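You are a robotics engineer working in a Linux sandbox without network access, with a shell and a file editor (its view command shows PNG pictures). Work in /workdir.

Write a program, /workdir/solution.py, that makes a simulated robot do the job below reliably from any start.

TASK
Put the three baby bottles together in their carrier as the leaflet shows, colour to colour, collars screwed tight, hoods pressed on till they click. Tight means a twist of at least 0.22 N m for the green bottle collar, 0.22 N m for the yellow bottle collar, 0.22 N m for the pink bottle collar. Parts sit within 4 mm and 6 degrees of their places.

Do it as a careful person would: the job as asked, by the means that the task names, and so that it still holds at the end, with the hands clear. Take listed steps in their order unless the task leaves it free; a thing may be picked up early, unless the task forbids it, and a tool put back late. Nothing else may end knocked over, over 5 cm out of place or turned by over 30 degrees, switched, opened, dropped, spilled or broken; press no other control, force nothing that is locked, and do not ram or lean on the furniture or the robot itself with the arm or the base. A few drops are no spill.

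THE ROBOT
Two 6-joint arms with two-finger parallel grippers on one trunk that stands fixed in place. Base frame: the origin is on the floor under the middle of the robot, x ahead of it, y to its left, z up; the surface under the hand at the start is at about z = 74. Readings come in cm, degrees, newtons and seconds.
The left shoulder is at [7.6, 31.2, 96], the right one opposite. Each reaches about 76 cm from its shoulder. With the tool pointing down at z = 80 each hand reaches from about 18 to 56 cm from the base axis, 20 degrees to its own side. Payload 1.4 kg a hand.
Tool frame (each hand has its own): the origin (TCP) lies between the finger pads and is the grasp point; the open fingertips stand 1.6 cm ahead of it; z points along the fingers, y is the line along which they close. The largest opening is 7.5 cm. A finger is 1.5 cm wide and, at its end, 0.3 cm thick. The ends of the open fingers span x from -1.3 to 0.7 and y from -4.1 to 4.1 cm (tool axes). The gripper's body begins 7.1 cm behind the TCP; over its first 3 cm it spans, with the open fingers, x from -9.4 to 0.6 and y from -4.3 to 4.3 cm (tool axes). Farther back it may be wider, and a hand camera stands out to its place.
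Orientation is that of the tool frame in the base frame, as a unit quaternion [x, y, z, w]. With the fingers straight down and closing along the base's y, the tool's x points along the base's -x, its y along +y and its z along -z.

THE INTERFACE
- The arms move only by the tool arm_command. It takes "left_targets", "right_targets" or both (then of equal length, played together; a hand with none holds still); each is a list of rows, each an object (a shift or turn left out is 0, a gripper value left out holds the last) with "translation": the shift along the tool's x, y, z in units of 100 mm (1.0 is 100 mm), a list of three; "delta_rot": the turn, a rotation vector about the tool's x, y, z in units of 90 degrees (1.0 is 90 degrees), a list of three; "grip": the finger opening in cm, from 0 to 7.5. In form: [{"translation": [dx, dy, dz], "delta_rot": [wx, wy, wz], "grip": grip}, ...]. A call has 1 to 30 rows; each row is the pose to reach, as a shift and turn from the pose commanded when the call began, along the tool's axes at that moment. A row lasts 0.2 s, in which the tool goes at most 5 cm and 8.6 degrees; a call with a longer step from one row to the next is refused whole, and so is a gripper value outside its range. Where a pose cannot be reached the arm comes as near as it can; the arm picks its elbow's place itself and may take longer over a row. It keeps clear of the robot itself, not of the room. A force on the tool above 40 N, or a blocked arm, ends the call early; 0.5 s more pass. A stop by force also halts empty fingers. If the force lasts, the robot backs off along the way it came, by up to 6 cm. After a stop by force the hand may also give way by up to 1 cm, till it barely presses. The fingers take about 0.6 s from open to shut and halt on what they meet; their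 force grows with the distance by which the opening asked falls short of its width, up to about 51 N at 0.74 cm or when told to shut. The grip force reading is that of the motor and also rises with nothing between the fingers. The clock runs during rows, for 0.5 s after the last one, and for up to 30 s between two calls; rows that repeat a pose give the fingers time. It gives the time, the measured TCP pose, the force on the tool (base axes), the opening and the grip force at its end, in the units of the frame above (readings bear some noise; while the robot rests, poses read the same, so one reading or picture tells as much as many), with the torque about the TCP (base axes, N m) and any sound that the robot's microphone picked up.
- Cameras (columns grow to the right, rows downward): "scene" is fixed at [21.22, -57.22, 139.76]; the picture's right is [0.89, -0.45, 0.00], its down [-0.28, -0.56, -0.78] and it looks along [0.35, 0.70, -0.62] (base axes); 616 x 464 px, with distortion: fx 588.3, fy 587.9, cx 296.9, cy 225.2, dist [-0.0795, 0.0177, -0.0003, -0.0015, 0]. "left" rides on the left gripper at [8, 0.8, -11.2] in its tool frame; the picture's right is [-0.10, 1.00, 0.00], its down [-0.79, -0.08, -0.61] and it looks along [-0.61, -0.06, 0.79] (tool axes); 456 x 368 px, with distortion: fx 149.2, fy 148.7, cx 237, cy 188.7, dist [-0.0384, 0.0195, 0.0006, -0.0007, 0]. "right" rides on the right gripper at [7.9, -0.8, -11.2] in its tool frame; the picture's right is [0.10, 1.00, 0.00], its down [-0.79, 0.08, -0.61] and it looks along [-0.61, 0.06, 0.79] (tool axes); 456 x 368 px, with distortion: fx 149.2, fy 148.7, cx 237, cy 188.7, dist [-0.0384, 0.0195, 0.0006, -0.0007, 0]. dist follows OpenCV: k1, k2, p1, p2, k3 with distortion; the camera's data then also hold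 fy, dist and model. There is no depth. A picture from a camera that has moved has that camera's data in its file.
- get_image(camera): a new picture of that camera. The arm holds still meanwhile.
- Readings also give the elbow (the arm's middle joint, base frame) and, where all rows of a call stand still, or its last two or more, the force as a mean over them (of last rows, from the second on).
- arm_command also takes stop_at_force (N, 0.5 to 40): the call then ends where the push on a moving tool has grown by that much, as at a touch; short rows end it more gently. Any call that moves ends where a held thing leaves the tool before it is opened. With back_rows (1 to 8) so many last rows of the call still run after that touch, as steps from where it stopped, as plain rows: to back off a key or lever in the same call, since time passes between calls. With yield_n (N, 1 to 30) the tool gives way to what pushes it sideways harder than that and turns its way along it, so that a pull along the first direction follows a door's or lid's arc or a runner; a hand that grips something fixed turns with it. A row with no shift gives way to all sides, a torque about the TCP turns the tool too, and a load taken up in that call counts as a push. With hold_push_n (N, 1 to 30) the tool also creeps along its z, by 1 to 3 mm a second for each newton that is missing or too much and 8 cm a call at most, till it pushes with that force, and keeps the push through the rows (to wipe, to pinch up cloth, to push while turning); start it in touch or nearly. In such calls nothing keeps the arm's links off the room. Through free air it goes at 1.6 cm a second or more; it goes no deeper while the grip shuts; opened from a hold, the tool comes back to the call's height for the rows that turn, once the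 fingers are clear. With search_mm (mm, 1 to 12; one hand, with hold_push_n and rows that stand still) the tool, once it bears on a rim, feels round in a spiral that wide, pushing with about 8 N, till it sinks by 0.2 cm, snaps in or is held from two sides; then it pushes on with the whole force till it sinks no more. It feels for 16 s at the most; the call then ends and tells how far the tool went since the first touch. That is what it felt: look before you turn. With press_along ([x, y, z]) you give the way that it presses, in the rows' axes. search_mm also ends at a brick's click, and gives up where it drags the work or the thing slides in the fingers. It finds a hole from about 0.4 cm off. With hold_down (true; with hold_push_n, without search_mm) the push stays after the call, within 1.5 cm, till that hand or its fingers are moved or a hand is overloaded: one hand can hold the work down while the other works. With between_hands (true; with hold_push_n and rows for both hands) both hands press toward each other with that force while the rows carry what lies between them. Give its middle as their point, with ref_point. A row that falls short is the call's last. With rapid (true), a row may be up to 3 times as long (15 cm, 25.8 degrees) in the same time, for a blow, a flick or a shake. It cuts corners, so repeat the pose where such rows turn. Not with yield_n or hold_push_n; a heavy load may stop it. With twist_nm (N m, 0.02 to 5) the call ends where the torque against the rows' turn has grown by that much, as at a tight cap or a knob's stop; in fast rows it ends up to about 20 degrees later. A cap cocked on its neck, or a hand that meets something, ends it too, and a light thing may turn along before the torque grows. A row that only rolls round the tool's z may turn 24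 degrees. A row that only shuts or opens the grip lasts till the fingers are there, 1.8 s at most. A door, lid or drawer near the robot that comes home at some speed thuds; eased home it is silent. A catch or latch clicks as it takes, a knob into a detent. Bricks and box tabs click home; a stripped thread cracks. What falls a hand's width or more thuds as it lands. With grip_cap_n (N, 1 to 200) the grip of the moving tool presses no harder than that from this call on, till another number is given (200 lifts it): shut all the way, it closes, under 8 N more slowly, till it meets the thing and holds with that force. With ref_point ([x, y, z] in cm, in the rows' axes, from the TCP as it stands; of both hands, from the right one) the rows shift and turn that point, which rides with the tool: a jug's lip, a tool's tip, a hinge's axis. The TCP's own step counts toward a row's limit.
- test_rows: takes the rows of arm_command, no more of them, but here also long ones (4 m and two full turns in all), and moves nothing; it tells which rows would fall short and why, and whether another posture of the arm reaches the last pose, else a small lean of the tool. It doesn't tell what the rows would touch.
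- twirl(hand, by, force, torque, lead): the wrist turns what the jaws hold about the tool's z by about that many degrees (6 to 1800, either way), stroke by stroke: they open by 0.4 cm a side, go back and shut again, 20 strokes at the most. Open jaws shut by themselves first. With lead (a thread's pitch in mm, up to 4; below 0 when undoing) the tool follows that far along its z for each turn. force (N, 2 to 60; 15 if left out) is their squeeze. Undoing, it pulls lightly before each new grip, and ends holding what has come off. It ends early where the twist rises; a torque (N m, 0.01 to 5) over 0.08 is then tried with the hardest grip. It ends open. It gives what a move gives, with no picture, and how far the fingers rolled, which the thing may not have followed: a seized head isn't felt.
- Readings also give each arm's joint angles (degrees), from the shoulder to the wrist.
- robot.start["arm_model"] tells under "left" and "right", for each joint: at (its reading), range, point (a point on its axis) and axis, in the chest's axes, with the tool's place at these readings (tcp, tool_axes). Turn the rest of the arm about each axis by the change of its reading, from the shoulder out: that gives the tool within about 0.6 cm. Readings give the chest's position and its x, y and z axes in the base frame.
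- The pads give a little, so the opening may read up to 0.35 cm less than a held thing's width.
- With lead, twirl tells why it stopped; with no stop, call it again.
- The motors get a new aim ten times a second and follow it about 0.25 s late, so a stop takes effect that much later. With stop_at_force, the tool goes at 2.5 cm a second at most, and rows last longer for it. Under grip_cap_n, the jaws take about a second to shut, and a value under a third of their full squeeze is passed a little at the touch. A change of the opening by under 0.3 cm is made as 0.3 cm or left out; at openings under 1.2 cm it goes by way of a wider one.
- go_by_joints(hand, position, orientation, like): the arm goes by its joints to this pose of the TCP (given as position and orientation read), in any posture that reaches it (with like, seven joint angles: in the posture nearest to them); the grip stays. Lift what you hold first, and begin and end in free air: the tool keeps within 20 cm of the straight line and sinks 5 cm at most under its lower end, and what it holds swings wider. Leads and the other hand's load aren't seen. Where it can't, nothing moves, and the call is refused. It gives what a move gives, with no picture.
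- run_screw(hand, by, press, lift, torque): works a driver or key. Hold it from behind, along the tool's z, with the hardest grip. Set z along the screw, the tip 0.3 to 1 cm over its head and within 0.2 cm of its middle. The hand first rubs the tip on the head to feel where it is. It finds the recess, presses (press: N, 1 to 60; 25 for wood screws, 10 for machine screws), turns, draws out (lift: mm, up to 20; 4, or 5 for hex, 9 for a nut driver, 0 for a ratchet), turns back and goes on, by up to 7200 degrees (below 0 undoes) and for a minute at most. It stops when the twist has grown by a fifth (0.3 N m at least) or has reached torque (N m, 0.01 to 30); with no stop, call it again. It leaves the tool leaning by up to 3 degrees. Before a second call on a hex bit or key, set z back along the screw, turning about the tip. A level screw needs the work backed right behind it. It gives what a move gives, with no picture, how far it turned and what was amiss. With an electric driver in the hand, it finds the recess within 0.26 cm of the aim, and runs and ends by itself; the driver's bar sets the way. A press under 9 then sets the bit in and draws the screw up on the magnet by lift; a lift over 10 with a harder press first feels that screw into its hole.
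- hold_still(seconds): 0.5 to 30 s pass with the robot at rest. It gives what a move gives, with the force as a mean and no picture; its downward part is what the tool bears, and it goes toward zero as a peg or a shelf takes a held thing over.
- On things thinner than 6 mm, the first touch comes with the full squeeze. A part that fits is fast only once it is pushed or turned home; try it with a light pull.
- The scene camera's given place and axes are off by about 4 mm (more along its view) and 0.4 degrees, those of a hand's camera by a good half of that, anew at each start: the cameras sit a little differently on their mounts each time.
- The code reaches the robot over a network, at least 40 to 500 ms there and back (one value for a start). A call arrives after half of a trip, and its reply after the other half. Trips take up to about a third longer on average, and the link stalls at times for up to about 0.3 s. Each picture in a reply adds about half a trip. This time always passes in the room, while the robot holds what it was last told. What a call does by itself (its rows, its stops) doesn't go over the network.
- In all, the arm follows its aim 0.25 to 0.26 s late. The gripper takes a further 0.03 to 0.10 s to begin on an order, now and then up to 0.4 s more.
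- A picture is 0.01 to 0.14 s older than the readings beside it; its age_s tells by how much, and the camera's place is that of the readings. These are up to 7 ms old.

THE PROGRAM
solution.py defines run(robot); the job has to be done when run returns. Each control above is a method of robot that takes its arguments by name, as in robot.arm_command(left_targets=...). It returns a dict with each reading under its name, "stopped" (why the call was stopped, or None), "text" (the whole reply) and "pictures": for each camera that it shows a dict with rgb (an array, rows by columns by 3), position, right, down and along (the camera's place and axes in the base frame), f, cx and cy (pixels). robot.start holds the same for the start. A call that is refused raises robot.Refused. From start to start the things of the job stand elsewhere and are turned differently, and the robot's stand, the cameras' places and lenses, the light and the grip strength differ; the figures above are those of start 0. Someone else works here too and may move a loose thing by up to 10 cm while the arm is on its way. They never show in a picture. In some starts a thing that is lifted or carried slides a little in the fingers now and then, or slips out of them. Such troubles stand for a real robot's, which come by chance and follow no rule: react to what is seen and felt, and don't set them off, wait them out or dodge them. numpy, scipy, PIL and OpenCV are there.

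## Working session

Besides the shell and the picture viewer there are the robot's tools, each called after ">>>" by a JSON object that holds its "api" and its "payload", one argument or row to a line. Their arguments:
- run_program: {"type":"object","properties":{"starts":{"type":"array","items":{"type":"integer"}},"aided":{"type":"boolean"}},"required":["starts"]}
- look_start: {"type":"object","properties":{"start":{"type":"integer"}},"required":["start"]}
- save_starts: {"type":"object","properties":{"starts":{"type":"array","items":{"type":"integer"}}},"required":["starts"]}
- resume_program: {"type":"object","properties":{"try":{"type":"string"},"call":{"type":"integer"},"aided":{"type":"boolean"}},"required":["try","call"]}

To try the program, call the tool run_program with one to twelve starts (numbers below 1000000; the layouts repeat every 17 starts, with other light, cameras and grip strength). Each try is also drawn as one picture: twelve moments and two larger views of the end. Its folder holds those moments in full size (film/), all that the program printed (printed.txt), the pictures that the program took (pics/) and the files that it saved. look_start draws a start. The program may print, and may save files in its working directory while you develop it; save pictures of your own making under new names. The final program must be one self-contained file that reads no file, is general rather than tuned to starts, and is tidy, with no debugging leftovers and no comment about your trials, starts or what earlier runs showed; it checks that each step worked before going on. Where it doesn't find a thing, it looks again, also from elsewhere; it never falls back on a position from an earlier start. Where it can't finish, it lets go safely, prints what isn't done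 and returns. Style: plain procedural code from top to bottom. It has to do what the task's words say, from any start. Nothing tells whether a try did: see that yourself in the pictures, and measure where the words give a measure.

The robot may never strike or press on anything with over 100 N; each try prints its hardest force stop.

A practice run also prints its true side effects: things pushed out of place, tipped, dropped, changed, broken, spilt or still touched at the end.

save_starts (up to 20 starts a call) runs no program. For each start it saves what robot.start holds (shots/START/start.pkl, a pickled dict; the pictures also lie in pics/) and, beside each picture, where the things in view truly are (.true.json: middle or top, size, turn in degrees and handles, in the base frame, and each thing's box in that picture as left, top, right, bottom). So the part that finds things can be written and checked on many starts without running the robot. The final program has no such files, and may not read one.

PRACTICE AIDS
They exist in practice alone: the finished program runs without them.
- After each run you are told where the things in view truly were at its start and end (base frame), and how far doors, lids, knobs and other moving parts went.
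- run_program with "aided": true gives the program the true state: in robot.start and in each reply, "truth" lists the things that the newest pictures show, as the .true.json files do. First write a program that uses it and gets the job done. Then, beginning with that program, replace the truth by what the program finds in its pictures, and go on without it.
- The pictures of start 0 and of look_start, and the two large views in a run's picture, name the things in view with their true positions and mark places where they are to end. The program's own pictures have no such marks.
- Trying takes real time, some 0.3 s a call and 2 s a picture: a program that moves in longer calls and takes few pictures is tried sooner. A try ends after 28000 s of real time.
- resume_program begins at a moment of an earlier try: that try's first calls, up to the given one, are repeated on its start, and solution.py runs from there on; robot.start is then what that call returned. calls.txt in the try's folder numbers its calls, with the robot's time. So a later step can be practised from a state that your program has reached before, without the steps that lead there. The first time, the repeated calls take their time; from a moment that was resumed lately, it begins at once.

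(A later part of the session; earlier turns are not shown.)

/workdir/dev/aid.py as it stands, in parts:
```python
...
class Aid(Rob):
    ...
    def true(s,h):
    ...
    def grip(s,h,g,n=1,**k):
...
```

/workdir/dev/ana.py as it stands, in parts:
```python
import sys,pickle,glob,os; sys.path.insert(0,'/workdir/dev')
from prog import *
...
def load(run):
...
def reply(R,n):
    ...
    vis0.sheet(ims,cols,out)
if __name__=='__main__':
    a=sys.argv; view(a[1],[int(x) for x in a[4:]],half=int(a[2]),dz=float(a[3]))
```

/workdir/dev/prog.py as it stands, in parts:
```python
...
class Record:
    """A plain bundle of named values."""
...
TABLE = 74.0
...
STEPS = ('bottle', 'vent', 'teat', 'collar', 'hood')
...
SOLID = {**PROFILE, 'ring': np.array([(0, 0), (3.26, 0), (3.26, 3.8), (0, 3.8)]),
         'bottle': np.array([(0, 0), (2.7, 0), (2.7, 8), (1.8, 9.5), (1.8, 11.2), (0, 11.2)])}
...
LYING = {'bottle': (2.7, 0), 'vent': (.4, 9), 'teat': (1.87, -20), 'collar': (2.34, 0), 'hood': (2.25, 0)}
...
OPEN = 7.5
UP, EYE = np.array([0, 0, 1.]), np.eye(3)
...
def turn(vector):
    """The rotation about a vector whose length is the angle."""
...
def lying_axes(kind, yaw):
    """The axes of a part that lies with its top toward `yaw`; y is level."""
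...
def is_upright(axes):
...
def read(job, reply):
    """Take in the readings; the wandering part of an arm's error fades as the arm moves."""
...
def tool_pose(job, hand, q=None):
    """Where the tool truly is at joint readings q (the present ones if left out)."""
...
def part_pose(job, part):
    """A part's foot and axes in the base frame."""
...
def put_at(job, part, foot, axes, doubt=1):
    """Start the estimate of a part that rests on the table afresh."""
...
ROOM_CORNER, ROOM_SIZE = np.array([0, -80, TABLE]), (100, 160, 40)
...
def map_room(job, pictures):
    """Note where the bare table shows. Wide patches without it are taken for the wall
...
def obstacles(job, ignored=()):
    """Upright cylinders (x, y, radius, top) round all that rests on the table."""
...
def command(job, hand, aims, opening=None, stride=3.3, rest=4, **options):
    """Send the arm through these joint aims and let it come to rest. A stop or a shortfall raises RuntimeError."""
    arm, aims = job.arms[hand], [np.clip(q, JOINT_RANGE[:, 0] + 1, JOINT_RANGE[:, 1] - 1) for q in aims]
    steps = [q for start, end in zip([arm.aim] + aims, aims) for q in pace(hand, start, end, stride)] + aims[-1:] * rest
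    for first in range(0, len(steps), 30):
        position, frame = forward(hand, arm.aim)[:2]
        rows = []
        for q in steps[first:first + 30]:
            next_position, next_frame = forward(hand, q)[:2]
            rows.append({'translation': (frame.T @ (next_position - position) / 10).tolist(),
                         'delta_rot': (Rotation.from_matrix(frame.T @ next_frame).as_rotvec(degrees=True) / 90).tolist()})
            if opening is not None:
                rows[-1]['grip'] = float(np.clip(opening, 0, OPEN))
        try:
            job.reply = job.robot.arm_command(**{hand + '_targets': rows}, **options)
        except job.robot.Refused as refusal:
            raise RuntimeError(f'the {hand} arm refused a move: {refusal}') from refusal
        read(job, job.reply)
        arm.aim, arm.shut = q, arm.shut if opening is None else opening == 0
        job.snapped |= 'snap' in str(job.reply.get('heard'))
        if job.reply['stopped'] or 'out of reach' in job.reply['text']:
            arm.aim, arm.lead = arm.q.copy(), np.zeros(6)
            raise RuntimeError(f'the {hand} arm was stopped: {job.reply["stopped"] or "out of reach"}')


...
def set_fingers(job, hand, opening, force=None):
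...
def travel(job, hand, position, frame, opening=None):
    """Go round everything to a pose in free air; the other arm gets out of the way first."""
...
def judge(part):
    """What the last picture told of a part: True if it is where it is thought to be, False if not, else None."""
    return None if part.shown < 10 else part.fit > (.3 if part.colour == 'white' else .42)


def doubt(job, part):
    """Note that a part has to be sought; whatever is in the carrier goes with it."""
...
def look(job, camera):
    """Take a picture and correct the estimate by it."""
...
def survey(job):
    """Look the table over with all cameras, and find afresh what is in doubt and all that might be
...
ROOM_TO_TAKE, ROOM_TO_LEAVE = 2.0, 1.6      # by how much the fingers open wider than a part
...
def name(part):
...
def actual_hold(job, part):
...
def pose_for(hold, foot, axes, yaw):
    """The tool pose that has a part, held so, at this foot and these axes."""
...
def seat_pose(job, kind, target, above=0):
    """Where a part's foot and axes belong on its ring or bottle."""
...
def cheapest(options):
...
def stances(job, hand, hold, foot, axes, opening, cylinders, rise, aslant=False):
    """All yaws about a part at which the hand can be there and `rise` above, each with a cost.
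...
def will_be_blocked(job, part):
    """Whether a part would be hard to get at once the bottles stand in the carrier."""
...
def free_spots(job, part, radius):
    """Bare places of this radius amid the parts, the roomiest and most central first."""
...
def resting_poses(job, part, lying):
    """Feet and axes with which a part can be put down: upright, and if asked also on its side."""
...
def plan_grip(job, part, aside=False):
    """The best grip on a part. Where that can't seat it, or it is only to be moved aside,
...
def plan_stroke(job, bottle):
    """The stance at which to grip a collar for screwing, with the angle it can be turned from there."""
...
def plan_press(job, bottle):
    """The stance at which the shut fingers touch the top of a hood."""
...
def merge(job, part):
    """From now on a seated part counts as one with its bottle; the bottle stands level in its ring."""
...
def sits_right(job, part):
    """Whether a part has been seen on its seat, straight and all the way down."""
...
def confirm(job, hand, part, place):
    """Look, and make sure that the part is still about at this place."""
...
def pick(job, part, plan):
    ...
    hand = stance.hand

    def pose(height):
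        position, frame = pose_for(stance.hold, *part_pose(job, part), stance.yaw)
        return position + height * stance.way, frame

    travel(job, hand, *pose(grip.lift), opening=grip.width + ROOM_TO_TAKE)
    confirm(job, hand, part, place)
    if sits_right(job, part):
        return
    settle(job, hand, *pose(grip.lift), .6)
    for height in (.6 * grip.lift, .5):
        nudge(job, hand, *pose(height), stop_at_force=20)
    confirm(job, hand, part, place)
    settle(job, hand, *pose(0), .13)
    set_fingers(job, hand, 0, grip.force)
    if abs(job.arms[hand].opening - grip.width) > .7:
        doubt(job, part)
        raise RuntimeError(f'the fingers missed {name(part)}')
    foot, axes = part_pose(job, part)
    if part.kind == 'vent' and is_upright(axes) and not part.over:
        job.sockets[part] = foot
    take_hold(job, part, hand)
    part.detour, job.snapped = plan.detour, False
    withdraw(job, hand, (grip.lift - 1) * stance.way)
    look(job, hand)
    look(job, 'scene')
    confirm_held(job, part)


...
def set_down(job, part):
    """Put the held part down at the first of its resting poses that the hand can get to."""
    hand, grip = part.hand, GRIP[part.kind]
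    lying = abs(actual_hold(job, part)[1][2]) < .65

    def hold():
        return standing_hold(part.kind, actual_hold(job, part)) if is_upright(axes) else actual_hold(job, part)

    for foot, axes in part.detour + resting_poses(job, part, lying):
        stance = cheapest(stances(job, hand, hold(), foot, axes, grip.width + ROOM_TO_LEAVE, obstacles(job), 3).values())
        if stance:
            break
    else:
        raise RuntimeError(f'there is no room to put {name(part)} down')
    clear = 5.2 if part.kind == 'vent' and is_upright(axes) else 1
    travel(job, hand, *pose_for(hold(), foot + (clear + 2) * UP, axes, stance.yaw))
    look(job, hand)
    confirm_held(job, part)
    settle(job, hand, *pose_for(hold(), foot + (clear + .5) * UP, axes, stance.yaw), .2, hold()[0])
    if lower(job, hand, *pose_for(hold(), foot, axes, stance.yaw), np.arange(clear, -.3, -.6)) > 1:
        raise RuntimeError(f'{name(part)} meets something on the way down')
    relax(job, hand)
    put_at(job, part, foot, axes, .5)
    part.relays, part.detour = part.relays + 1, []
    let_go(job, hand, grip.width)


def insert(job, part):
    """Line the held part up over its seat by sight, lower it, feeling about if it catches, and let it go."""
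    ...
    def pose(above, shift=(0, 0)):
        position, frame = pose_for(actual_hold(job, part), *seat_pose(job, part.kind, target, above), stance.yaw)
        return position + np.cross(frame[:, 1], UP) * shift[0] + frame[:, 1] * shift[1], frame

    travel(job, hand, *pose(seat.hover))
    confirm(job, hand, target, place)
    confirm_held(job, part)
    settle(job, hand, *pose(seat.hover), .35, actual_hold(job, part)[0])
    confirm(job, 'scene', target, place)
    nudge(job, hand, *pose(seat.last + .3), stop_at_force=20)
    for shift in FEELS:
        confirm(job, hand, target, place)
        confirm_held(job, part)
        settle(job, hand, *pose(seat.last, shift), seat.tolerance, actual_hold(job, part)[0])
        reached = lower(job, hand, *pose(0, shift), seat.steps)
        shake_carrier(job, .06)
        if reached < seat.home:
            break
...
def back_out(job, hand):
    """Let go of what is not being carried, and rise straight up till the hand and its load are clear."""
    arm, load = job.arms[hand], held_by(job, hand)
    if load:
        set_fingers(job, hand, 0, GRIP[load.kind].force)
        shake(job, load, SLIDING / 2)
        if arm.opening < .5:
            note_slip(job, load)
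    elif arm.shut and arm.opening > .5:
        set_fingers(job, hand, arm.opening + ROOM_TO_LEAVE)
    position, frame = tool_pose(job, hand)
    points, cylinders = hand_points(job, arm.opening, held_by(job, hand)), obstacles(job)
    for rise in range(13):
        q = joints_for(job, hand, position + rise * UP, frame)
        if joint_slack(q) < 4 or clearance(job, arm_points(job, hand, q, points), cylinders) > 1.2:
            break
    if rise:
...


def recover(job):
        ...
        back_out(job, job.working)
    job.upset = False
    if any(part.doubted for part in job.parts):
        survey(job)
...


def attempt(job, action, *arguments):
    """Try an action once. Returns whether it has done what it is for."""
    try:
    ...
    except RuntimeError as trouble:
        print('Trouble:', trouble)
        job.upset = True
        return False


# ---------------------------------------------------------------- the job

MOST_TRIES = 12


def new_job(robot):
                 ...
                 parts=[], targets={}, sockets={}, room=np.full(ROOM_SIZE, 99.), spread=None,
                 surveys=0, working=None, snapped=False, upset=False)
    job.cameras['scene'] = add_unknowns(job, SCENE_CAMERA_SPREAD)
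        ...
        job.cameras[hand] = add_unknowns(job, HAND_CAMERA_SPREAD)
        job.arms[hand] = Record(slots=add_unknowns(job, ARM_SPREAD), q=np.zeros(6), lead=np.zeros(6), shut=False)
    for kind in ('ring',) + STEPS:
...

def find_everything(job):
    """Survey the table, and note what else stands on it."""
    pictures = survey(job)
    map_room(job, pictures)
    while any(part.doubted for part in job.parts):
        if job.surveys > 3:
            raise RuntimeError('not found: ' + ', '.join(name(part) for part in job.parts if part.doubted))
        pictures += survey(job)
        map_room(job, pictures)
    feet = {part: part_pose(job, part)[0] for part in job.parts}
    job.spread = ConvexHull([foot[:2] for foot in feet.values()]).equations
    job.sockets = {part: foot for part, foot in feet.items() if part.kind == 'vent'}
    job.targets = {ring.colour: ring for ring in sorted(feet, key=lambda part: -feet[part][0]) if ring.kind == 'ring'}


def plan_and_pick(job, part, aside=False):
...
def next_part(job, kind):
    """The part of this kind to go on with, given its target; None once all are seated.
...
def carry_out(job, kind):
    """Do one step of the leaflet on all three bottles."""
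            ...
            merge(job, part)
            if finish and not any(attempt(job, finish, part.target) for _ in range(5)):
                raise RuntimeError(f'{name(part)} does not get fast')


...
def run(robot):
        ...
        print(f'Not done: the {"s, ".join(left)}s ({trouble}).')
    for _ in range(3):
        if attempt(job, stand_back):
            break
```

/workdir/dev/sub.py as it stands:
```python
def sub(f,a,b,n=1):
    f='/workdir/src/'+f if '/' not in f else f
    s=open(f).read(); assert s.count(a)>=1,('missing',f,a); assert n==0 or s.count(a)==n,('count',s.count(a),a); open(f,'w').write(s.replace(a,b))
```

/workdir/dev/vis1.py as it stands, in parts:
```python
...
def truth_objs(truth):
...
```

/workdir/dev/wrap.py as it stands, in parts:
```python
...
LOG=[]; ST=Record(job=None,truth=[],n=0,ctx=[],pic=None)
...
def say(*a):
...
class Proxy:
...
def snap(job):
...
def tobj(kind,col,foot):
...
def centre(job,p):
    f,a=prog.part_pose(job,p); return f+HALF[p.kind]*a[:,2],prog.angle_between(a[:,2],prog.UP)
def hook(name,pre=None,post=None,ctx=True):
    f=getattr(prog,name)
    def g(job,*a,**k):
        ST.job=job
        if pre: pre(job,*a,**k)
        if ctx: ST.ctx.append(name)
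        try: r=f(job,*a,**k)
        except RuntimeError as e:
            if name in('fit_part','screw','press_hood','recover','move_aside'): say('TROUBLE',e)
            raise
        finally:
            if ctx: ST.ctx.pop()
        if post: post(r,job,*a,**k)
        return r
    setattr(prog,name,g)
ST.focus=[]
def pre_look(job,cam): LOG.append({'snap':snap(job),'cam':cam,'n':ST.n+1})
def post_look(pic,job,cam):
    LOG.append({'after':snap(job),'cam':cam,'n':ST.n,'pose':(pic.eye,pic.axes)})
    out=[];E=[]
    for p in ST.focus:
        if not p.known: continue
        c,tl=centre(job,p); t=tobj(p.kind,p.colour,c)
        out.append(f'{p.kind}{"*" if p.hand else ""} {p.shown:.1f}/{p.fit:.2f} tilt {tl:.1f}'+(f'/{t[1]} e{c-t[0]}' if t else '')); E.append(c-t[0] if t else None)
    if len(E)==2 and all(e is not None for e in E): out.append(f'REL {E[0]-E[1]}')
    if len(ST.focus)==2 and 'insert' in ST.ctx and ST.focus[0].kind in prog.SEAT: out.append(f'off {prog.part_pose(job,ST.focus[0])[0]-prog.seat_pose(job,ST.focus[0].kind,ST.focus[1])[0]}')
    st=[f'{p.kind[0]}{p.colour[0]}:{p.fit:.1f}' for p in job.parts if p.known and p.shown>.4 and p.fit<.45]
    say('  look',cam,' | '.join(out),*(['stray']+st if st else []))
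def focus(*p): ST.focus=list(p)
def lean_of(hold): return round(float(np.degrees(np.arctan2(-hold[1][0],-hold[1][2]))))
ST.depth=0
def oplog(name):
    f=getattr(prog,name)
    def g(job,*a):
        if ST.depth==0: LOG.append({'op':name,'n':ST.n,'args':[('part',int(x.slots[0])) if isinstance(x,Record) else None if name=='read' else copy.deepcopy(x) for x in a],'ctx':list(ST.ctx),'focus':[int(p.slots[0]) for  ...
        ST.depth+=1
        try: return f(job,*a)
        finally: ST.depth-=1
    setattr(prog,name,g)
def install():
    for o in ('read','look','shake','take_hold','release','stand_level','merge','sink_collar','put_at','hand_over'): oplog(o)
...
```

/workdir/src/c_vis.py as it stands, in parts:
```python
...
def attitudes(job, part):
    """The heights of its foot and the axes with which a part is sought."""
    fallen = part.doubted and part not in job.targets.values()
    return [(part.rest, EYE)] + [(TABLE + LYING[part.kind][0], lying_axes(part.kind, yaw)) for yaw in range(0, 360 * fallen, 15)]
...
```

```bash
cd /workdir; cat > /tmp/e.py <<'E'
import sys; sys.path.insert(0,'/workdir/dev')
from sub import sub
sub('c_vis.py',"fallen = part.doubted and part not in","fallen = part.doubted and part.kind in LYING and part not in")
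sub('f_look.py',"else part.fit > (.3 if part.colour == 'white' else .42)","else bool(part.fit > (.3 if part.colour == 'white' else .42))")
sub('e_move.py',"arm.aim, arm.shut = q, arm.shut if opening is None else opening == 0","arm.aim, arm.asked = q, arm.asked if opening is None else opening")
f='h_task.py'
sub(f,"""    elif arm.shut and arm.opening > .5:
        set_fingers(job, hand, arm.opening + ROOM_TO_LEAVE)
""","""    else:
        set_fingers(job, hand, arm.asked or arm.opening + ROOM_TO_LEAVE)
""")
sub(f,"shut=False)","asked=OPEN)")
sub(f,"""    confirm(job, 'scene', target, place)
""","""    look(job, 'scene')
""")
sub(f,"""    if sits_right(job, part):
        return
    settle""","""    if sits_right(job, part):
        return
    if not judge(part):
        doubt(job, part)
        raise RuntimeError(f'{name(part)} does not show')
    settle""")
sub(f,"""    for foot, axes in part.detour + resting_poses(job, part, lying):
        stance = cheapest(stances(job, hand, hold(), foot, axes, grip.width + ROOM_TO_LEAVE, obstacles(job), 3).values())
        if stance:
            break
    else:
        raise RuntimeError(f'there is no room to put {name(part)} down')
""","""    poses, stance = part.detour + resting_poses(job, part, lying), None
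    while poses and not stance:
        foot, axes = poses.pop(0)
        stance = cheapest(stances(job, hand, hold(), foot, axes, grip.width + ROOM_TO_LEAVE, obstacles(job), 3).values())
    if not stance:
        raise RuntimeError(f'there is no room to put {name(part)} down')
""")
sub(f,"""        raise RuntimeError(f'{name(part)} meets something on the way down')
""","""        part.detour = poses
        raise RuntimeError(f'{name(part)} meets something on the way down')
""")
sub(f,"""    pictures = survey(job)
    map_room(job, pictures)
    while any(part.doubted for part in job.parts):
        if job.surveys > 3:
            raise RuntimeError('not found: ' + ', '.join(name(part) for part in job.parts if part.doubted))
        pictures += survey(job)
        map_room(job, pictures)
""","""    map_room(job, survey(job))
    for part in job.parts:
        if part.doubted:
            raise RuntimeError(f'{name(part)} is not to be found')
""")
sub(f,"""if ring.kind == 'ring'}
""","""if ring.kind == 'ring'}
    return True
""")
sub(f,"""        find_everything(job)
        for kind""","""        insist(job, find_everything)
        for kind""")
sub(f,"""            if finish and not any(attempt(job, finish, part.target) for _ in range(5)):
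                raise RuntimeError(f'{name(part)} does not get fast')
""","""            if finish:
                insist(job, finish, part.target)
""")
sub(f,"""        print('Trouble:', trouble)
        job.upset = True
        return False
""","""        print('Trouble:', trouble)
        job.upset = trouble
        return False


def insist(job, action, *arguments):
    \"\"\"Try an action till it works; after some tries the last trouble is raised.\"\"\"
    if not any(attempt(job, action, *arguments) for _ in range(5)):
        raise job.upset
""")
sub(f,"    job.upset = False\n","    job.upset = None\n")
sub(f,"upset=False","upset=None")
sub(f,"""    for _ in range(3):
        if attempt(job, stand_back):
            break
""","""    if not any(attempt(job, stand_back) for _ in range(3)):
        print('The hands could not be taken away.')
""")
E
python3 /tmp/e.py; sh mk.sh; python3 dev/lint.py dev/prog.py | grep -v "unused local"
python3 - <<'E'
import re
s=open('/workdir/dev/wrap.py').read()
i=s.index('def hook(')
head=s[:i]
tail='''def hook(name,pre=None,post=None,ctx=True):
    f=getattr(prog,name)
    def g(job,*a,**k):
        ST.job=job
        if pre: pre(job,*a,**k)
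        if ctx: ST.ctx.append(name)
        try: r=f(job,*a,**k)
        except RuntimeError as e:
            if name in('bring_on','screw','press_hood','recover','move_aside','find_everything','stand_back'): say('TROUBLE',e)
            raise
        finally:
            if ctx: ST.ctx.pop()
        if post: post(r,job,*a,**k)
        return r
    setattr(prog,name,g)
ST.focus=[]
def pre_look(job,cam): LOG.append({'snap':snap(job),'cam':cam,'n':ST.n+1})
def post_look(pic,job,cam):
    LOG.append({'after':snap(job),'cam':cam,'n':ST.n,'pose':(pic.eye,pic.axes),'focus':[int(p.slots[0]) for p in ST.focus]})
    out=[];E=[]
    for p in ST.focus:
        if not p.known: continue
        c,tl=centre(job,p); t=tobj(p.kind,p.colour,c)
        out.append(f'{p.kind}{"*" if p.hand else ""} {p.shown}/{p.fit:.2f} tilt {tl:.1f}'+(f'/{t[1]} e{c-t[0]}' if t else '')); E.append(c-t[0] if t else None)
    if len(E)==2 and all(e is not None for e in E): out.append(f'REL {E[0]-E[1]}')
    if len(ST.focus)==2 and 'insert' in ST.ctx and ST.focus[0].kind in prog.SEAT: out.append(f'off {prog.part_pose(job,ST.focus[0])[0]-prog.seat_pose(job,ST.focus[0].kind,ST.focus[1])[0]}')
    st=[f'{p.kind[0]}{p.colour[0]}:{p.shown}/{p.fit:.1f}' for p in job.parts if prog.judge(p) is False]
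    say('  look',cam,' | '.join(out),*(['stray']+st if st else []))
def focus(*p): ST.focus=list(p)
def lean_of(hold): return round(float(np.degrees(np.arctan2(-hold[1][0],-hold[1][2]))))
def pose_str(f,a): return f'{f}'+('' if prog.is_upright(a) else f' lying {np.degrees(np.arctan2(a[1,2],a[0,2])):.0f}')
DROP={}
def drop_hook(job,part):
    """forced drop: carry the part to a free spot and open the fingers there"""
    todo=DROP.get(part.kind)
    if not todo: return
    height,tilt=todo.pop(0); hand=part.hand
    if height is None: return
    hold=prog.actual_hold(job,part); hold=(hold[0],prog.turn([0,tilt,0])@hold[1])
    for spot in prog.free_spots(job,part,3):
        st=prog.cheapest(prog.stances(job,hand,hold,spot+height*prog.UP,prog.EYE,7.5,prog.obstacles(job),3).values())
        if st: break
    say('FORCED DROP',part.kind,spot,height,tilt)
    prog.travel(job,hand,*prog.pose_for(hold,spot+height*prog.UP,prog.EYE,st.yaw)); prog.set_fingers(job,hand,7.5); job.robot.hold_still(seconds=2)
    raise RuntimeError('forced drop')
def install():
    hook('look',pre_look,post_look,False)
    def pre_bring(j,p): say('FIT',p.colour,p.kind,'->',p.target.colour,'try',p.tries,'t',j.reply['time_s'],'cpu',round(time.process_time()))
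    hook('bring_on',pre_bring)
    hook('plan_grip',None,lambda r,j,p,*a:say(' plan',r.stance.hand,'lean',lean_of(r.stance.hold),'yaw',r.stance.yaw,'way',r.stance.way,'cost',round(r.cost,1),'at',pose_str(*prog.part_pose(j,p)),'detour',[pose_str(*d) for d in r.detour]))
    hook('pick',lambda j,p,s:focus(p),lambda r,j,p,s:(say(' picked',j.arms[s.stance.hand].opening),p.hand and drop_hook(j,p)))
    hook('insert',lambda j,p:(focus(p,p.target),say(' insert')))
    hook('set_down',lambda j,p:(focus(p),say(' set_down')))
    hook('screw',lambda j,b:(focus(b),say('SCREW',b.colour)),lambda r,j,b:say(' TIGHT at',b.turned,np.array(b.twists[-5:]),'base',np.median(b.twists[:12])))
    hook('plan_stroke',None,lambda r,j,b:say(' stroke',r.hand,'lean',lean_of(r.hold),'yaw',r.yaw,'span',r.span,'cost',round(r.cost,1)))
    hook('press_hood',lambda j,b:(focus(b),say('PRESS',b.colour)))
    hook('next_part',lambda j,kind:(say('STEP',kind),LOG.append({'step':snap(j),'n':ST.n,'what':kind})),None,False)
    hook('move_aside',lambda j,p:say('ASIDE',p.colour,p.kind)); hook('recover'); hook('travel'); hook('let_go'); hook('find_everything'); hook('stand_back')
    hook('back_out',lambda j,h:say(' back_out',h)); hook('note_slip',lambda j,p:say(' SLIP',p.kind,prog.part_pose(j,p)[0]))
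    hook('doubt',lambda j,p:say(' DOUBT',p.colour,p.kind),None,False)
    def pre_survey(j): focus(); ST.sought=[p for p in j.parts if p.doubted or not p.known]
    def post_survey(r,j):
        for p in ST.sought:
            c,tl=centre(j,p) if p.known else (np.zeros(3),0); t=tobj(p.kind,p.colour,c)
            if len(ST.sought)<10 or p.doubted: say('  sought',p.colour,p.kind,'LOST' if p.doubted else pose_str(*prog.part_pose(j,p)),'centre',c,'true',t)
        say('SURVEY',[(p.kind[0]+p.colour[0],round(float(getattr(p,'score',0)),2)) for p in ST.sought])
    hook('survey',pre_survey,post_survey)
    hook('settle'); hook('lower',None,lambda r,j,h,*a:say('  lower reached',round(r,2),'F',j.arms[h].force))
    def post_cmd(r,job,h,*a,**k):
        LOG[-1]['tool']=prog.tool_pose(job,h); LOG[-1]['q']=job.arms[h].q.copy(); LOG[-1]['hand']=h
        if ST.ctx[-1:] in(['screw'],['press_hood']): say('   F',job.arms[h].force,'T',job.arms[h].torque,'op',job.arms[h].opening,'p',prog.tool_pose(job,h)[0])
    hook('command',None,post_cmd,False)
def finish():
    say('END cpu',round(time.process_time())); LOG.append({'room':ST.job.room}); pickle.dump(LOG,open('log.pkl','wb'))
def run(robot):
    install()
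    try: prog.run(Proxy(robot))
    except Exception: say(traceback.format_exc()); print(traceback.format_exc()[-900:])
    finally: finish()

def resume(robot,run_dir,n,last=None):
    import glob
    install(); L=pickle.load(open(glob.glob(f'/workdir/runs/{run_dir}*')[0]+'/log.pkl','rb'))
    l=[l for l in L if 'step' in l and l['n']==n][-1]; job=pickle.loads(l['step']); job.room=L[-1]['room']; job.robot=Proxy(robot); ST.n=n; ST.job=job
    try:
        for k in prog.STEPS[prog.STEPS.index(l['what']):prog.STEPS.index(last)+1 if last else None]: prog.carry_out(job,k)
        prog.attempt(job,prog.stand_back); print('all done')
    except Exception: say(traceback.format_exc()); print(traceback.format_exc()[-900:])
    finally: finish()
'''
open('/workdir/dev/wrap.py','w').write(head+tail)
E
cat > dev/plan_test.py <<'E'
import sys,json,time; sys.path.insert(0,'/workdir/dev')
from ana import *
import wrap
def make(start):
    S=pickle.load(open(f'/workdir/shots/{start}/start.pkl','rb')); job=new_job(Record(start=S)); T={}
    for f in glob.glob(f'/workdir/shots/{start}/pics/*.true.json'):
        J=json.load(open(f)); J=J if isinstance(J,list) else J['things']
        for t in J: T[t['name'],tuple(t['centre'])]=t
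    O=vis1.truth_objs(list(T.values()))
    for p in job.parts:
        o=next((o for o in O if o['kind']==p.kind and (p.kind in('vent','teat') or o['col']==p.colour) and not o.get('used')),None)
        if o is None: print('missing',p.kind,p.colour); continue
        o['used']=1; put_at(job,p,np.r_[o['base'][:2],p.rest],EYE)
    job.parts=[p for p in job.parts if p.known]
    L=[t for t in T.values() if 'leaflet' in t['name']]
    if L:
        c=np.array(L[0]['centre']); n=turn([0,0,L[0]['yaw']+90])[:,0]; n=n*np.sign(n[0]); cells=np.dstack([*np.indices(ROOM_SIZE[:2]),np.zeros(ROOM_SIZE[:2])])+ROOM_CORNER
        d=(cells-c)[...,:2]@n[:2]+5.5; side=abs((cells-c)@np.cross(UP,n))<22
        job.room=ndimage.distance_transform_edt(np.arange(ROOM_SIZE[2])>=(np.clip(2.4*d,0,28)*side)[...,None])-.5
    prog.survey=lambda j:[]; prog.map_room=lambda j,p:None; find_everything(job); return job,bool(L)
def relay(job,part,pl,out):
    put_at(job,part,*pl.detour[0]); part.relays+=1; f,a=pl.detour[0]; out.append(f'[{part.kind[0]}{part.colour[0]} {pl.stance.hand[0]}{wrap.lean_of(pl.stance.hold)}>{f[0]:.0f},{f[1]:.0f}{"" if is_upright(a) else "L"}]')
def test(start,lying=False):
    job,L=make(start); out=[]; rng=np.random.default_rng(start); t0=time.process_time()
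    for kind in STEPS:
        while part:=next_part(job,kind):
            if kind=='bottle' and not lying:
                for p in job.parts:
                    if p.kind in STEPS[1:] and not p.relays and will_be_blocked(job,p):
                        p.target=job.targets.get(p.colour,next(iter(job.targets.values())))
                        try: pl=plan_grip(job,p,True); out.append('aside'); relay(job,p,pl,out)
                        except RuntimeError: out.append(f'!!BLOCKED {p.kind}{part_pose(job,p)[0][:2]}')
            if lying:
                S=free_spots(job,part,SOLID[kind][-1,1]/2+1); s=S[rng.integers(len(S))]; ax=lying_axes(kind,rng.uniform(0,360))
                put_at(job,part,np.r_[s[:2]-SOLID[kind][-1,1]/2*ax[:2,2],TABLE+LYING[kind][0]],ax)
            try:
                for i in range(5):
                    pl=plan_grip(job,part)
                    if not pl.detour: break
                    relay(job,part,pl,out)
                else: out.append('!!LOOP')
                out.append(f'{kind[0]}{pl.stance.hand[0]}{wrap.lean_of(pl.stance.hold)}'+(f'({pl.cost:.0f})' if pl.cost>5 else ''))
            except RuntimeError: out.append(f'!!FAIL {kind}{part_pose(job,part)[0][:2]}')
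            put_at(job,part,*seat_pose(job,kind,part.target)); merge(job,part)
            if kind=='collar' and not lying:
                try: s=plan_stroke(job,part.target); out.append(f'S{s.hand[0]}{wrap.lean_of(s.hold)}/{s.span}')
                except RuntimeError: out.append('!!NOSTROKE')
            if kind=='hood' and not lying:
                try: s=plan_press(job,part.target); out.append(f'P{s.hand[0]}{wrap.lean_of(s.hold)}')
                except RuntimeError: out.append('!!NOPRESS')
    print(start,'L' if L else '-',' '.join(out),'cpu',round(time.process_time()-t0),flush=True)
if __name__=='__main__':
    for s in sys.argv[1:]: test(int(s.rstrip('L')),s.endswith('L'))
E
(OMP_NUM_THREADS=1 python3 dev/plan_test.py 4 8 15 > /tmp/p1.txt 2>&1 &) ; OMP_NUM_THREADS=1 timeout 500 python3 dev/plan_test.py 4L 8L ; cat /tmp/p1.txt
```

```text
unused globals []
fields never read ['inner', 'normals', 'points', 'scale', 'score']
longest line 165 lines 1712
4 - [bp r-45>28,-22] br10 !!FAIL bottle[38.46 30.83] [bg r-40>34,-4] bl5 [vb l-85>26,8L] vl50(5) !!FAIL vent[ 49.97 -11.95] [vb l85>26,16L] [vb r-85>48,-16L] vl-30(6) !!FAIL teat[48.39  7.14] [tw l-70>26,8] tl5 [tw r85>40,-8] tl10 !!FAIL collar[48.69  6.13] !!FAIL collar[24.71 14.26] [cg r-65>40,-8] cl10 [hp l-75>50,0] hr15 [hy r-65>32,-12] hl10 [hg r-90>29,-5L] hr50(8) cpu 149
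8 - !!FAIL bottle[28.42 28.45] bl50(6) !!FAIL bottle[42.17 28.08] [vb r-65>41,21L] vl-30(9) [vb r-60>37,25L] vl50(5) [vb l85>35,15L] vl50 [tw l85>36,0] tl20 [tw l85>36,0] tl25 [tw l85>36,0] tl30 [cg l85>36,0] cl20 cl50(7) cl50(7) [hg l85>40,10] hl20 [hy r-75>42,-12] hl30 [hp l-70>36,14] hr40 cpu 188
4 - bl5 bl5 bl5 vl10 vl10 vl5 tr10 tl10 tl15 cr15 Sl5/120 cr25 Sl10/120 cr35 Sl10/120 hr-15 Pl10 hl10 Pl10 hl-10 Pl10 cpu 70
8 - bl20 bl25 bl30 vl25 vl30 vl35 tl45 tl25 tl30 [cg r30>36,0] cl20 Sl25/120 cl25 Sl30/105 cl35 Sl35/75 [hg r35>38,0] hl20 Pl25 hr50 Pl25 hr40 Pl35 cpu 55
15 - bl20 bl20 bl25 vl25 vl25 vl30 tl20 tl25 tr45 cl20 Sl20/105 cl25 Sl30/120 cr45 Sl35/105 hl25 Pl20 hl25 Pl25 hl30 Pl30 cpu 40
```

>>> {"api": "run_program", "payload": {
  "starts": [0,1,4,13],
  "aided": true
}}

```text
start 0: the program ran to its end; ended at 1695 s after 830 calls; force stops 0; side effects: none; picture: runs/036_start0/film.png
truly, at the start (base frame, cm): bottle carrier middle [46.8, 16.7, 75.9], turned -94.0 degrees; green sleeved bottle middle [30.2, 36.8, 79.6], turned 136.0 degrees; vent tube middle [44.0, 54.0, 79.3], turned -124.0 degrees; teat middle [70.2, -11.4, 76.1], turned -161.0 degrees; yellow sleeved bottle middle [34.9, 24.6, 79.6], turned 127.0 degrees; vent tube middle [49.4, 50.3, 79.3], turned -124.0 degrees; teat middle [43.9, -8.4, 76.1], turned -168.0 degrees; pink sleeved bottle middle [45.5, 34.2, 79.6], turned 1.0 degrees; vent tube middle [54.8, 46.7, 79.3], turned -124.0 degrees; teat middle [57.9, 15.2, 76.1], turned 32.0 degrees; green bottle collar middle [59.4, 7.8, 75.3], turned 24.0 degrees; green bottle hood middle [36.4, 4.2, 76.0], turned -42.0 degrees; yellow bottle collar middle [35.6, 13.7, 75.3], turned 121.0 degrees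; yellow bottle hood middle [32.0, -8.0, 76.0], turned -63.0 degrees; pink bottle collar middle [59.4, -11.5, 75.3], turned -70.0 degrees; pink bottle hood middle [58.1, -2.9, 76.0], turned 66.0 degrees
truly, at the end (base frame, cm): bottle carrier middle [46.8, 16.7, 75.9], turned -94.0 degrees; green sleeved bottle middle [47.2, 24.7, 80.3], turned 105.0 degrees; vent tube middle [47.2, 24.6, 81.9], turned -142.0 degrees; yellow sleeved bottle middle [46.7, 16.7, 80.3], turned 114.0 degrees; pink sleeved bottle middle [46.2, 8.7, 80.3], turned -59.0 degrees; vent tube middle [46.2, 8.7, 81.9], turned 168.0 degrees; green bottle collar middle [47.2, 24.7, 86.2], turned -176.0 degrees; green bottle hood middle [47.2, 24.7, 88.9], turned 4.0 degrees; yellow bottle collar middle [46.7, 16.7, 86.2], turned -62.0 degrees; yellow bottle hood middle [46.7, 16.7, 88.9], turned -66.0 degrees; pink bottle collar middle [46.2, 8.7, 86.2], turned 63.0 degrees; pink bottle hood middle [46.2, 8.7, 88.9], turned 82.0 degrees; teal baby t-shirt middle [49.0, -55.7, 76.0], its own corners (two of the hem, then the upper outer ends) [[46.7, -57.0, 74.1], [41.6, -49.7, 75.0], [44.9, -53.5, 74.8], [56.9, -62.4, 74.1]], the middle of its top edge [49.2, -44.0, 74.2], 32% lying open; drying stand middle [49.5, 50.6, 76.5], turned -125.0 degrees
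Trouble: the right arm was stopped: stopped in row 2 (right hand): the held thing left the tool; the commanded pose is now the measured one
Trouble: the green collar is not to be seen where it was
Trouble: the left arm was stopped: stopped in row 9 (left hand): the held thing left the tool; the commanded pose is now the measured one
All three bottles are put together.

start 1: the program ran to its end; ended at 1768 s after 909 calls; force stops 0; side effects: none; picture: runs/036_start1/film.png
truly, at the start (base frame, cm): bottle carrier middle [42.8, 2.8, 75.9], turned -83.0 degrees; green sleeved bottle middle [25.2, 27.3, 79.6], turned -7.0 degrees; vent tube middle [33.3, 29.8, 79.3], turned -90.0 degrees; teat middle [25.4, 4.4, 76.1], turned 5.0 degrees; yellow sleeved bottle middle [23.0, 16.6, 79.6], turned 94.0 degrees; vent tube middle [39.8, 29.8, 79.3], turned -90.0 degrees; teat middle [30.6, -34.3, 76.1], turned -47.0 degrees; pink sleeved bottle middle [31.4, 16.1, 79.6], turned 139.0 degrees; vent tube middle [46.3, 29.8, 79.3], turned -90.0 degrees; teat middle [54.1, 8.9, 76.1], turned 173.0 degrees; green bottle collar middle [64.1, -30.1, 75.3], turned -81.0 degrees; green bottle hood middle [30.6, -24.5, 76.0], turned 22.0 degrees; yellow bottle collar middle [32.5, -4.8, 75.3], turned -117.0 degrees; yellow bottle hood middle [56.7, -4.6, 76.0], turned 32.0 degrees; pink bottle collar middle [44.4, -29.7, 75.3], turned 9.0 degrees; pink bottle hood middle [24.4, -14.0, 76.0], turned -140.0 degrees
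truly, at the end (base frame, cm): bottle carrier middle [42.4, 3.6, 75.9], turned -85.0 degrees; green sleeved bottle middle [41.6, 11.6, 80.3], turned -56.0 degrees; vent tube middle [34.1, 2.6, 75.1], turned -141.0 degrees; teat middle [25.4, 4.4, 76.1], turned 5.0 degrees; yellow sleeved bottle middle [42.4, 3.7, 80.3], turned 75.0 degrees; vent tube middle [31.9, 1.9, 75.1], turned -128.0 degrees; teat middle [30.6, -34.3, 76.1], turned -47.0 degrees; pink sleeved bottle middle [43.0, -4.4, 80.3], turned 107.0 degrees; vent tube middle [41.2, 28.0, 75.7], turned 175.0 degrees; teat middle [54.1, 8.9, 76.1], turned 173.0 degrees; green bottle collar middle [64.1, -30.1, 75.3], turned -81.0 degrees; green bottle hood middle [30.6, -24.5, 76.0], turned 22.0 degrees; yellow bottle collar middle [32.0, -5.2, 75.3], turned -121.0 degrees; yellow bottle hood middle [56.7, -4.6, 76.0], turned 32.0 degrees; pink bottle collar middle [44.4, -29.7, 75.3], turned 9.0 degrees; pink bottle hood middle [24.4, -14.0, 76.0], turned -140.0 degrees
Trouble: the blue vent does not sit right
Trouble: the blue vent is not to be seen where it was
Trouble: the pink bottle is not to be seen where it was
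Trouble: the left hand does not get into place
Trouble: the left hand does not get into place
Trouble: the left arm was stopped: stopped in row 6 (left hand): the held thing left the tool; the commanded pose is now the measured one
Trouble: the blue vent is not in the fingers
Trouble: the blue vent is not to be seen where it was
Trouble: the blue vent is not to be seen where it was
Trouble: no hand can take the blue vent to its place
Trouble: no hand can take the blue vent to its place
Trouble: no hand can take the blue vent to its place
Trouble: the pink bottle has moved
Trouble: the pink bottle has moved
Trouble: the blue vent can not be seated as it is held
Trouble: the blue vent is not to be seen where it was
Trouble: the blue vent is not to be found
Trouble: no hand can take the blue vent to its place
Trouble: the blue vent is not to be found
Trouble: the blue vent is not to be found
Trouble: no hand can take the blue vent to its place
Trouble: no hand can take the blue vent to its place
Trouble: the blue vent is not to be found
Trouble: no hand can take the blue vent to its place
Trouble: no hand can take the blue vent to its place
Trouble: the blue vent is not to be found
Trouble: no hand can take the blue vent to its place
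Trouble: no hand can take the blue vent to its place
Trouble: the blue vent is not to be found
Trouble: no hand can take the blue vent to its place
Trouble: no hand can take the blue vent to its place
Trouble: the blue vent is not to be found
Trouble: no hand can take the blue vent to its place
Trouble: no hand can take the blue vent to its place
Trouble: the blue vent is not to be found
Trouble: no hand can take the blue vent to its place
Not done: the vents, teats, collars, hoods (the blue vent does not get onto its seat).

start 4: the program ran to its end; ended at 1468 s after 814 calls; force stops 0; side effects: none; picture: runs/036_start4/film.png
truly, at the start (base frame, cm): bottle carrier middle [38.3, 11.3, 75.9], turned -89.0 degrees; green sleeved bottle middle [27.0, 13.0, 79.6], turned -83.0 degrees; vent tube middle [29.8, 36.9, 79.3], turned -64.0 degrees; teat middle [40.3, -8.2, 76.1], turned 87.0 degrees; yellow sleeved bottle middle [26.1, 25.5, 79.6], turned -51.0 degrees; vent tube middle [35.7, 39.7, 79.3], turned -64.0 degrees; teat middle [47.7, -1.9, 76.1], turned 100.0 degrees; pink sleeved bottle middle [47.9, 20.6, 79.6], turned 73.0 degrees; vent tube middle [41.5, 42.5, 79.3], turned -64.0 degrees; teat middle [30.4, 4.2, 76.1], turned -15.0 degrees; green bottle collar middle [42.1, -20.8, 75.3], turned 89.0 degrees; green bottle hood middle [20.0, -5.4, 76.0], turned -134.0 degrees; yellow bottle collar middle [36.7, -33.7, 75.3], turned -71.0 degrees; yellow bottle hood middle [29.8, -8.7, 76.0], turned 160.0 degrees; pink bottle collar middle [56.4, -30.8, 75.3], turned -25.0 degrees; pink bottle hood middle [19.5, -15.7, 76.0], turned 61.0 degrees
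truly, at the end (base frame, cm): bottle carrier middle [38.4, 11.4, 75.9], turned -89.0 degrees; green sleeved bottle middle [38.2, 19.4, 80.3], turned -72.0 degrees; vent tube middle [38.5, 3.4, 81.9], turned -153.0 degrees; yellow sleeved bottle middle [38.3, 11.4, 80.3], turned -73.0 degrees; vent tube middle [38.2, 11.5, 81.9], turned -112.0 degrees; teat middle [38.1, 19.5, 88.1], turned 143.0 degrees; pink sleeved bottle middle [38.4, 3.3, 80.3], turned 12.0 degrees; vent tube middle [38.2, 19.4, 81.9], turned -111.0 degrees; green bottle collar middle [38.2, 19.4, 86.2], turned -128.0 degrees; green bottle hood middle [20.0, -5.4, 76.0], turned -134.0 degrees; yellow bottle collar middle [38.3, 11.4, 86.2], turned 96.0 degrees; yellow bottle hood middle [38.3, 11.4, 88.9], turned 145.0 degrees; pink bottle collar middle [38.4, 3.3, 86.2], turned 88.0 degrees; pink bottle hood middle [38.4, 3.3, 88.9], turned 16.0 degrees; teal baby t-shirt middle [39.0, -65.7, 76.0], its own corners (two of the hem, then the upper outer ends) [[36.7, -67.0, 74.1], [31.6, -59.7, 75.0], [34.9, -63.6, 74.8], [46.9, -72.4, 74.1]], the middle of its top edge [39.2, -54.0, 74.2], 32% lying open
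Trouble: the pink bottle is not to be seen where it was
Trouble: the pink bottle is not to be seen where it was
Trouble: the pink bottle is not to be seen where it was
Trouble: the yellow hood does not sit right
Trouble: the left hand has no clear way
Trouble: the left hand has no clear way
Trouble: the left hand has no clear way
Trouble: the left hand has no clear way
Trouble: the left hand has no clear way
Trouble: the left hand has no clear way
Trouble: the green hood does not show
Trouble: the left hand has no clear way
Trouble: the left hand has no clear way
Trouble: the left hand has no clear way
Trouble: the left hand has no clear way
Trouble: the left hand has no clear way
Not done: the hoods (the green hood does not get onto its seat).
Trouble: the left hand has no clear way
Trouble: the left hand has no clear way
Trouble: the left hand has no clear way
The hands could not be taken away.

start 13: the program ran to its end; ended at 1394 s after 782 calls; force stops 0; side effects: none; picture: runs/036_start13/film.png
truly, at the start (base frame, cm): bottle carrier middle [46.1, 16.6, 75.9], turned -85.0 degrees; green sleeved bottle middle [26.9, 34.1, 79.6], turned 56.0 degrees; vent tube middle [37.5, 45.5, 79.3], turned -90.0 degrees; teat middle [58.0, -19.7, 76.1], turned 152.0 degrees; yellow sleeved bottle middle [56.1, 57.8, 79.6], turned -157.0 degrees; vent tube middle [44.0, 45.5, 79.3], turned -90.0 degrees; teat middle [43.3, -0.3, 76.1], turned -134.0 degrees; pink sleeved bottle middle [56.4, 36.0, 79.6], turned -72.0 degrees; vent tube middle [50.5, 45.5, 79.3], turned -90.0 degrees; teat middle [57.2, 11.1, 76.1], turned 173.0 degrees; green bottle collar middle [41.4, -15.7, 75.3], turned 171.0 degrees; green bottle hood middle [52.6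, -10.8, 76.0], turned 167.0 degrees; yellow bottle collar middle [33.0, 18.1, 75.3], turned -171.0 degrees; yellow bottle hood middle [53.4, -29.8, 76.0], turned 70.0 degrees; pink bottle collar middle [30.9, -15.2, 75.3], turned 92.0 degrees; pink bottle hood middle [35.7, 5.2, 76.0], turned 100.0 degrees
truly, at the end (base frame, cm): bottle carrier middle [46.1, 16.6, 75.9], turned -85.0 degrees; green sleeved bottle middle [45.4, 24.6, 80.3], turned 24.0 degrees; vent tube middle [46.7, 8.5, 81.9], turned 173.0 degrees; yellow sleeved bottle middle [46.1, 16.7, 80.3], turned 144.0 degrees; vent tube middle [46.0, 16.7, 81.9], turned -154.0 degrees; pink sleeved bottle middle [46.7, 8.6, 80.3], turned -138.0 degrees; vent tube middle [45.3, 24.6, 81.9], turned -137.0 degrees; green bottle collar middle [45.4, 24.6, 86.2], turned -49.0 degrees; green bottle hood middle [45.4, 24.6, 88.9], turned -161.0 degrees; yellow bottle collar middle [46.1, 16.7, 86.2], turned -53.0 degrees; yellow bottle hood middle [46.1, 16.7, 88.9], turned 147.0 degrees; pink bottle collar middle [46.7, 8.6, 86.2], turned -161.0 degrees; pink bottle hood middle [46.7, 8.6, 88.9], turned 115.0 degrees; drying stand middle [44.1, 45.5, 76.5], turned -90.0 degrees; teal baby t-shirt middle [49.0, -60.7, 76.0], its own corners (two of the hem, then the upper outer ends) [[46.7, -62.0, 74.1], [41.6, -54.7, 75.0], [44.9, -58.5, 74.8], [56.9, -67.4, 74.1]], the middle of its top edge [49.2, -49.0, 74.2], 32% lying open
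Trouble: the left arm was stopped: stopped in row 4 (left hand): the held thing left the tool; the commanded pose is now the measured one
All three bottles are put together.
```

```bash
cd /workdir; grep -n -m1 "FIT blue" runs/036_start1/trace.txt; awk '$1>=150 && $1<=330' runs/036_start1/trace.txt | cut -c1-260 | head -90
```

```text
60:121 FIT blue vent -> pink try 1 t 209.3 cpu 34
150   look left vent 30/0.63 tilt 5.6/73 e[ 4.07 -2.62 -3.68] | bottle 26/0.78 tilt 0.1/0 e[0.23 0.47 0.03] | REL [ 3.84 -3.09 -3.71] | off [ 1.02 -1.09  0.71]
151   look scene vent 0/0.00 tilt 5.5/73 e[ 4.07 -2.61 -3.68] | bottle 12/0.86 tilt 0.1/0 e[0.23 0.48 0.03] | REL [ 3.84 -3.09 -3.71] | off [ 1.02 -1.1   0.71]
151 TROUBLE the blue vent does not sit right
151 STEP vent
151  back_out left
152 FIT blue vent -> pink try 2 t 262.3 cpu 37
152  plan right lean 15 yaw 30 way [0. 0. 1.] cost 0.3 at [43.95 -4.82 78.14] detour []
155   look right vent 28/0.54 tilt 9.7/73 e[ 2.96 -1.73 -3.6 ]
159   look right vent 36/0.33 tilt 9.5/73 e[ 2.79 -2.07 -3.1 ] stray vb:36/0.3
159  DOUBT blue vent
159 TROUBLE the blue vent is not to be seen where it was
159 STEP vent
159  back_out right
166   look scene 
168   look left 
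170   look left 
172   look left 
174   look left 
177   look right 
179   look right 
181   look right 
183   look right 
183   sought blue vent [39.86 30.34 74.8 ] centre [39.86 30.34 79.3 ] true (array([39.8, 29.8, 79.3]), 0)
183 SURVEY [('vb', 0.91)]
183 FIT blue vent -> pink try 3 t 325.7 cpu 51
183  plan left lean 20 yaw 0 way [0. 0. 1.] cost 1.2 at [39.86 30.34 74.8 ] detour []
186   look left vent 36/0.94 tilt 0.0/0 e[0.05 0.53 0.01]
189   look left vent 52/0.98 tilt 0.0/0 e[ 0.05  0.53 -0.  ]
194   look left vent* 39/0.97 tilt 1.8/4 e[ 0.2   0.59 -0.  ]
195   look scene vent* 0/0.00 tilt 1.8/4 e[ 0.19  0.59 -0.  ]
195  picked 3.44
195  insert
198   look left vent* 43/0.86 tilt 2.1/6 e[ 0.44  0.22 -0.06] | bottle 16/0.75 tilt 0.1/0 e[0.26 0.47 0.02] | REL [ 0.18 -0.25 -0.08] | off [-0.02  0.28 10.93]
200   look scene vent* 0/0.00 tilt 0.4/14 e[ 0.87 -0.5  -0.2 ] | bottle 14/0.85 tilt 0.1/0 e[0.26 0.48 0.02] | REL [ 0.6  -0.98 -0.21] | off [ 0.08  0.04 10.39]
202   look left vent* 40/0.32 tilt 1.6/47 e[ 2.81 -1.81 -2.01] | bottle 26/0.35 tilt 0.1/2 e[ 0.32  0.53 -0.08] | REL [ 2.49 -2.34 -1.93] | off [1.21 0.13 3.57] stray bp:26/0.3 vb:40/0.3
202  DOUBT pink bottle
202 TROUBLE the pink bottle is not to be seen where it was
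202 STEP vent
202  back_out left
208   look scene 
210   look left  stray vb:40/0.1
212   look left  stray vb:42/0.2
214   look left  stray vb:40/0.3
216   look left  stray vb:40/0.2
219   look right 
221   look right 
223   look right 
225   look right 
225   sought green bottle [41.69 12.3  74.68] centre [41.7  12.31 80.28] true (array([41.6, 11.8, 80.3]), 0)
225   sought yellow bottle LOST centre [42.36  4.27 80.24] true (array([42.2,  3.8, 80.3]), 0)
225   sought pink bottle [42.91 -3.71 74.7 ] centre [42.91 -3.71 80.3 ] true (array([42.7, -4.2, 80.3]), 0)
225   sought blue vent LOST centre [39.82 30.35 79.29] true (array([46.3, 29.8, 79.3]), 0)
225 SURVEY [('bg', 0.6), ('by', 0.88), ('bp', 0.63), ('vb', 0.92)]
225 FIT blue vent -> pink try 4 t 410.1 cpu 68
225  insert
228   look left vent* 40/0.62 tilt 0.9/37 e[ 1.34 -0.64 -0.34] | bottle 22/0.67 tilt 0.0/0 e[0.22 0.49 0.  ] | REL [ 1.12 -1.13 -0.34] | off [-0.38  0.43 10.66]
230   look scene vent* 0/0.00 tilt 0.4/36 e[ 1.44 -0.51 -0.34] | bottle 14/0.79 tilt 0.0/0 e[0.22 0.5  0.  ] | REL [ 1.22 -1.   -0.34] | off [ 0.04  0.12 10.56]
232   look left vent* 45/0.20 tilt 4.4/82 e[ 3.05 -1.05 -0.29] | bottle 36/0.56 tilt 0.0/2 e[ 0.05  0.58 -0.09] | REL [ 3.01 -1.64 -0.2 ] | off [ 1.28 -1.15  4.41] stray vb:45/0.2
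238 TROUBLE the left hand does not get into place
238 STEP vent
238  back_out left
245   look scene  stray vb:16/0.2
247   look left  stray vb:36/0.2
249   look left 
251   look left 
253   look left 
256   look right 
258   look right 
260   look right 
262   look right 
262   sought yellow bottle [42.32  4.36 74.67] centre [42.32  4.36 80.27] true (array([42.2,  3.8, 80.3]), 0)
262   sought blue vent LOST centre [39.82 30.37 79.29] true (array([46.3, 29.8, 79.3]), 0)
262 SURVEY [('by', 0.51), ('vb', 0.92)]
262 FIT blue vent -> pink try 5 t 491.2 cpu 83
262  insert
265   look left vent* 46/0.55 tilt 0.5/146 e[ 1.82 -0.68 -6.25] | bottle 16/0.69 tilt 0.1/7 e[ 0.13  0.7  -0.19] | REL [ 1.7  -1.38 -6.07] | off [-0.29 -0.11 10.23]
270   look scene vent* 6/0.00 tilt 0.9/147 e[ 1.72 -0.61 -6.32] | bottle 14/0.76 tilt 0.1/7 e[ 0.13  0.7  -0.19] | REL [ 1.59 -1.32 -6.13] | off [-0.27  0.23 10.27]
272   look left vent* 44/0.43 tilt 0.8/70 e[ 2.52 -0.88  0.39] | bottle 24/0.65 tilt 0.1/0 e[0.1  0.54 0.02] | REL [ 2.42 -1.42  0.37] | off [0.14 0.03 4.57]
279   lower reached 2.74 F [ 0.6 -0.7 22. ]
281   look left vent* 40/0.40 tilt 5.4/75 e[ 1.76 -0.52 -1.3 ] | bottle 28/0.80 tilt 0.1/0 e[0.07 0.47 0.02] | REL [ 1.69 -0.99 -1.32] | off [-0.79  0.5   3.  ] stray vb:40/0.4
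288   lower reached 2.69 F [-3.5  3.4 24.1]
290   look left vent* 40/0.51 tilt 4.9/76 e[ 1.58 -0.4  -1.33] | bottle 30/0.77 tilt 0.1/1 e[0.21 0.52 0.02] | REL [ 1.37 -0.92 -1.35] | off [-0.85  0.71  3.07]
293   lower reached 2.82 F [-6.9  7.5 26.6]
295   look left vent* 45/0.31 tilt 0.6/82 e[ 1.44 -0.28 -0.73] | bottle 32/0.44 tilt 0.1/7 e[-0.01  0.61 -0.18] | REL [ 1.45 -0.89 -0.54] | off [0.04 0.16 4.06] stray vb:45/0.3
301 TROUBLE the left hand does not get into place
301 STEP vent
301  back_out left
304 TEXT ["left joints allow a turn about the tool's z of: [130.0, -100.0]", 'stopped in row 6 (left hand): the held thing left the tool; the commanded pose is now the measured one']
304 TROUBLE the left arm was stopped: stopped in row 6 (left hand): the held thing left the tool; the commanded pose is now the measured one
304 STEP vent
```

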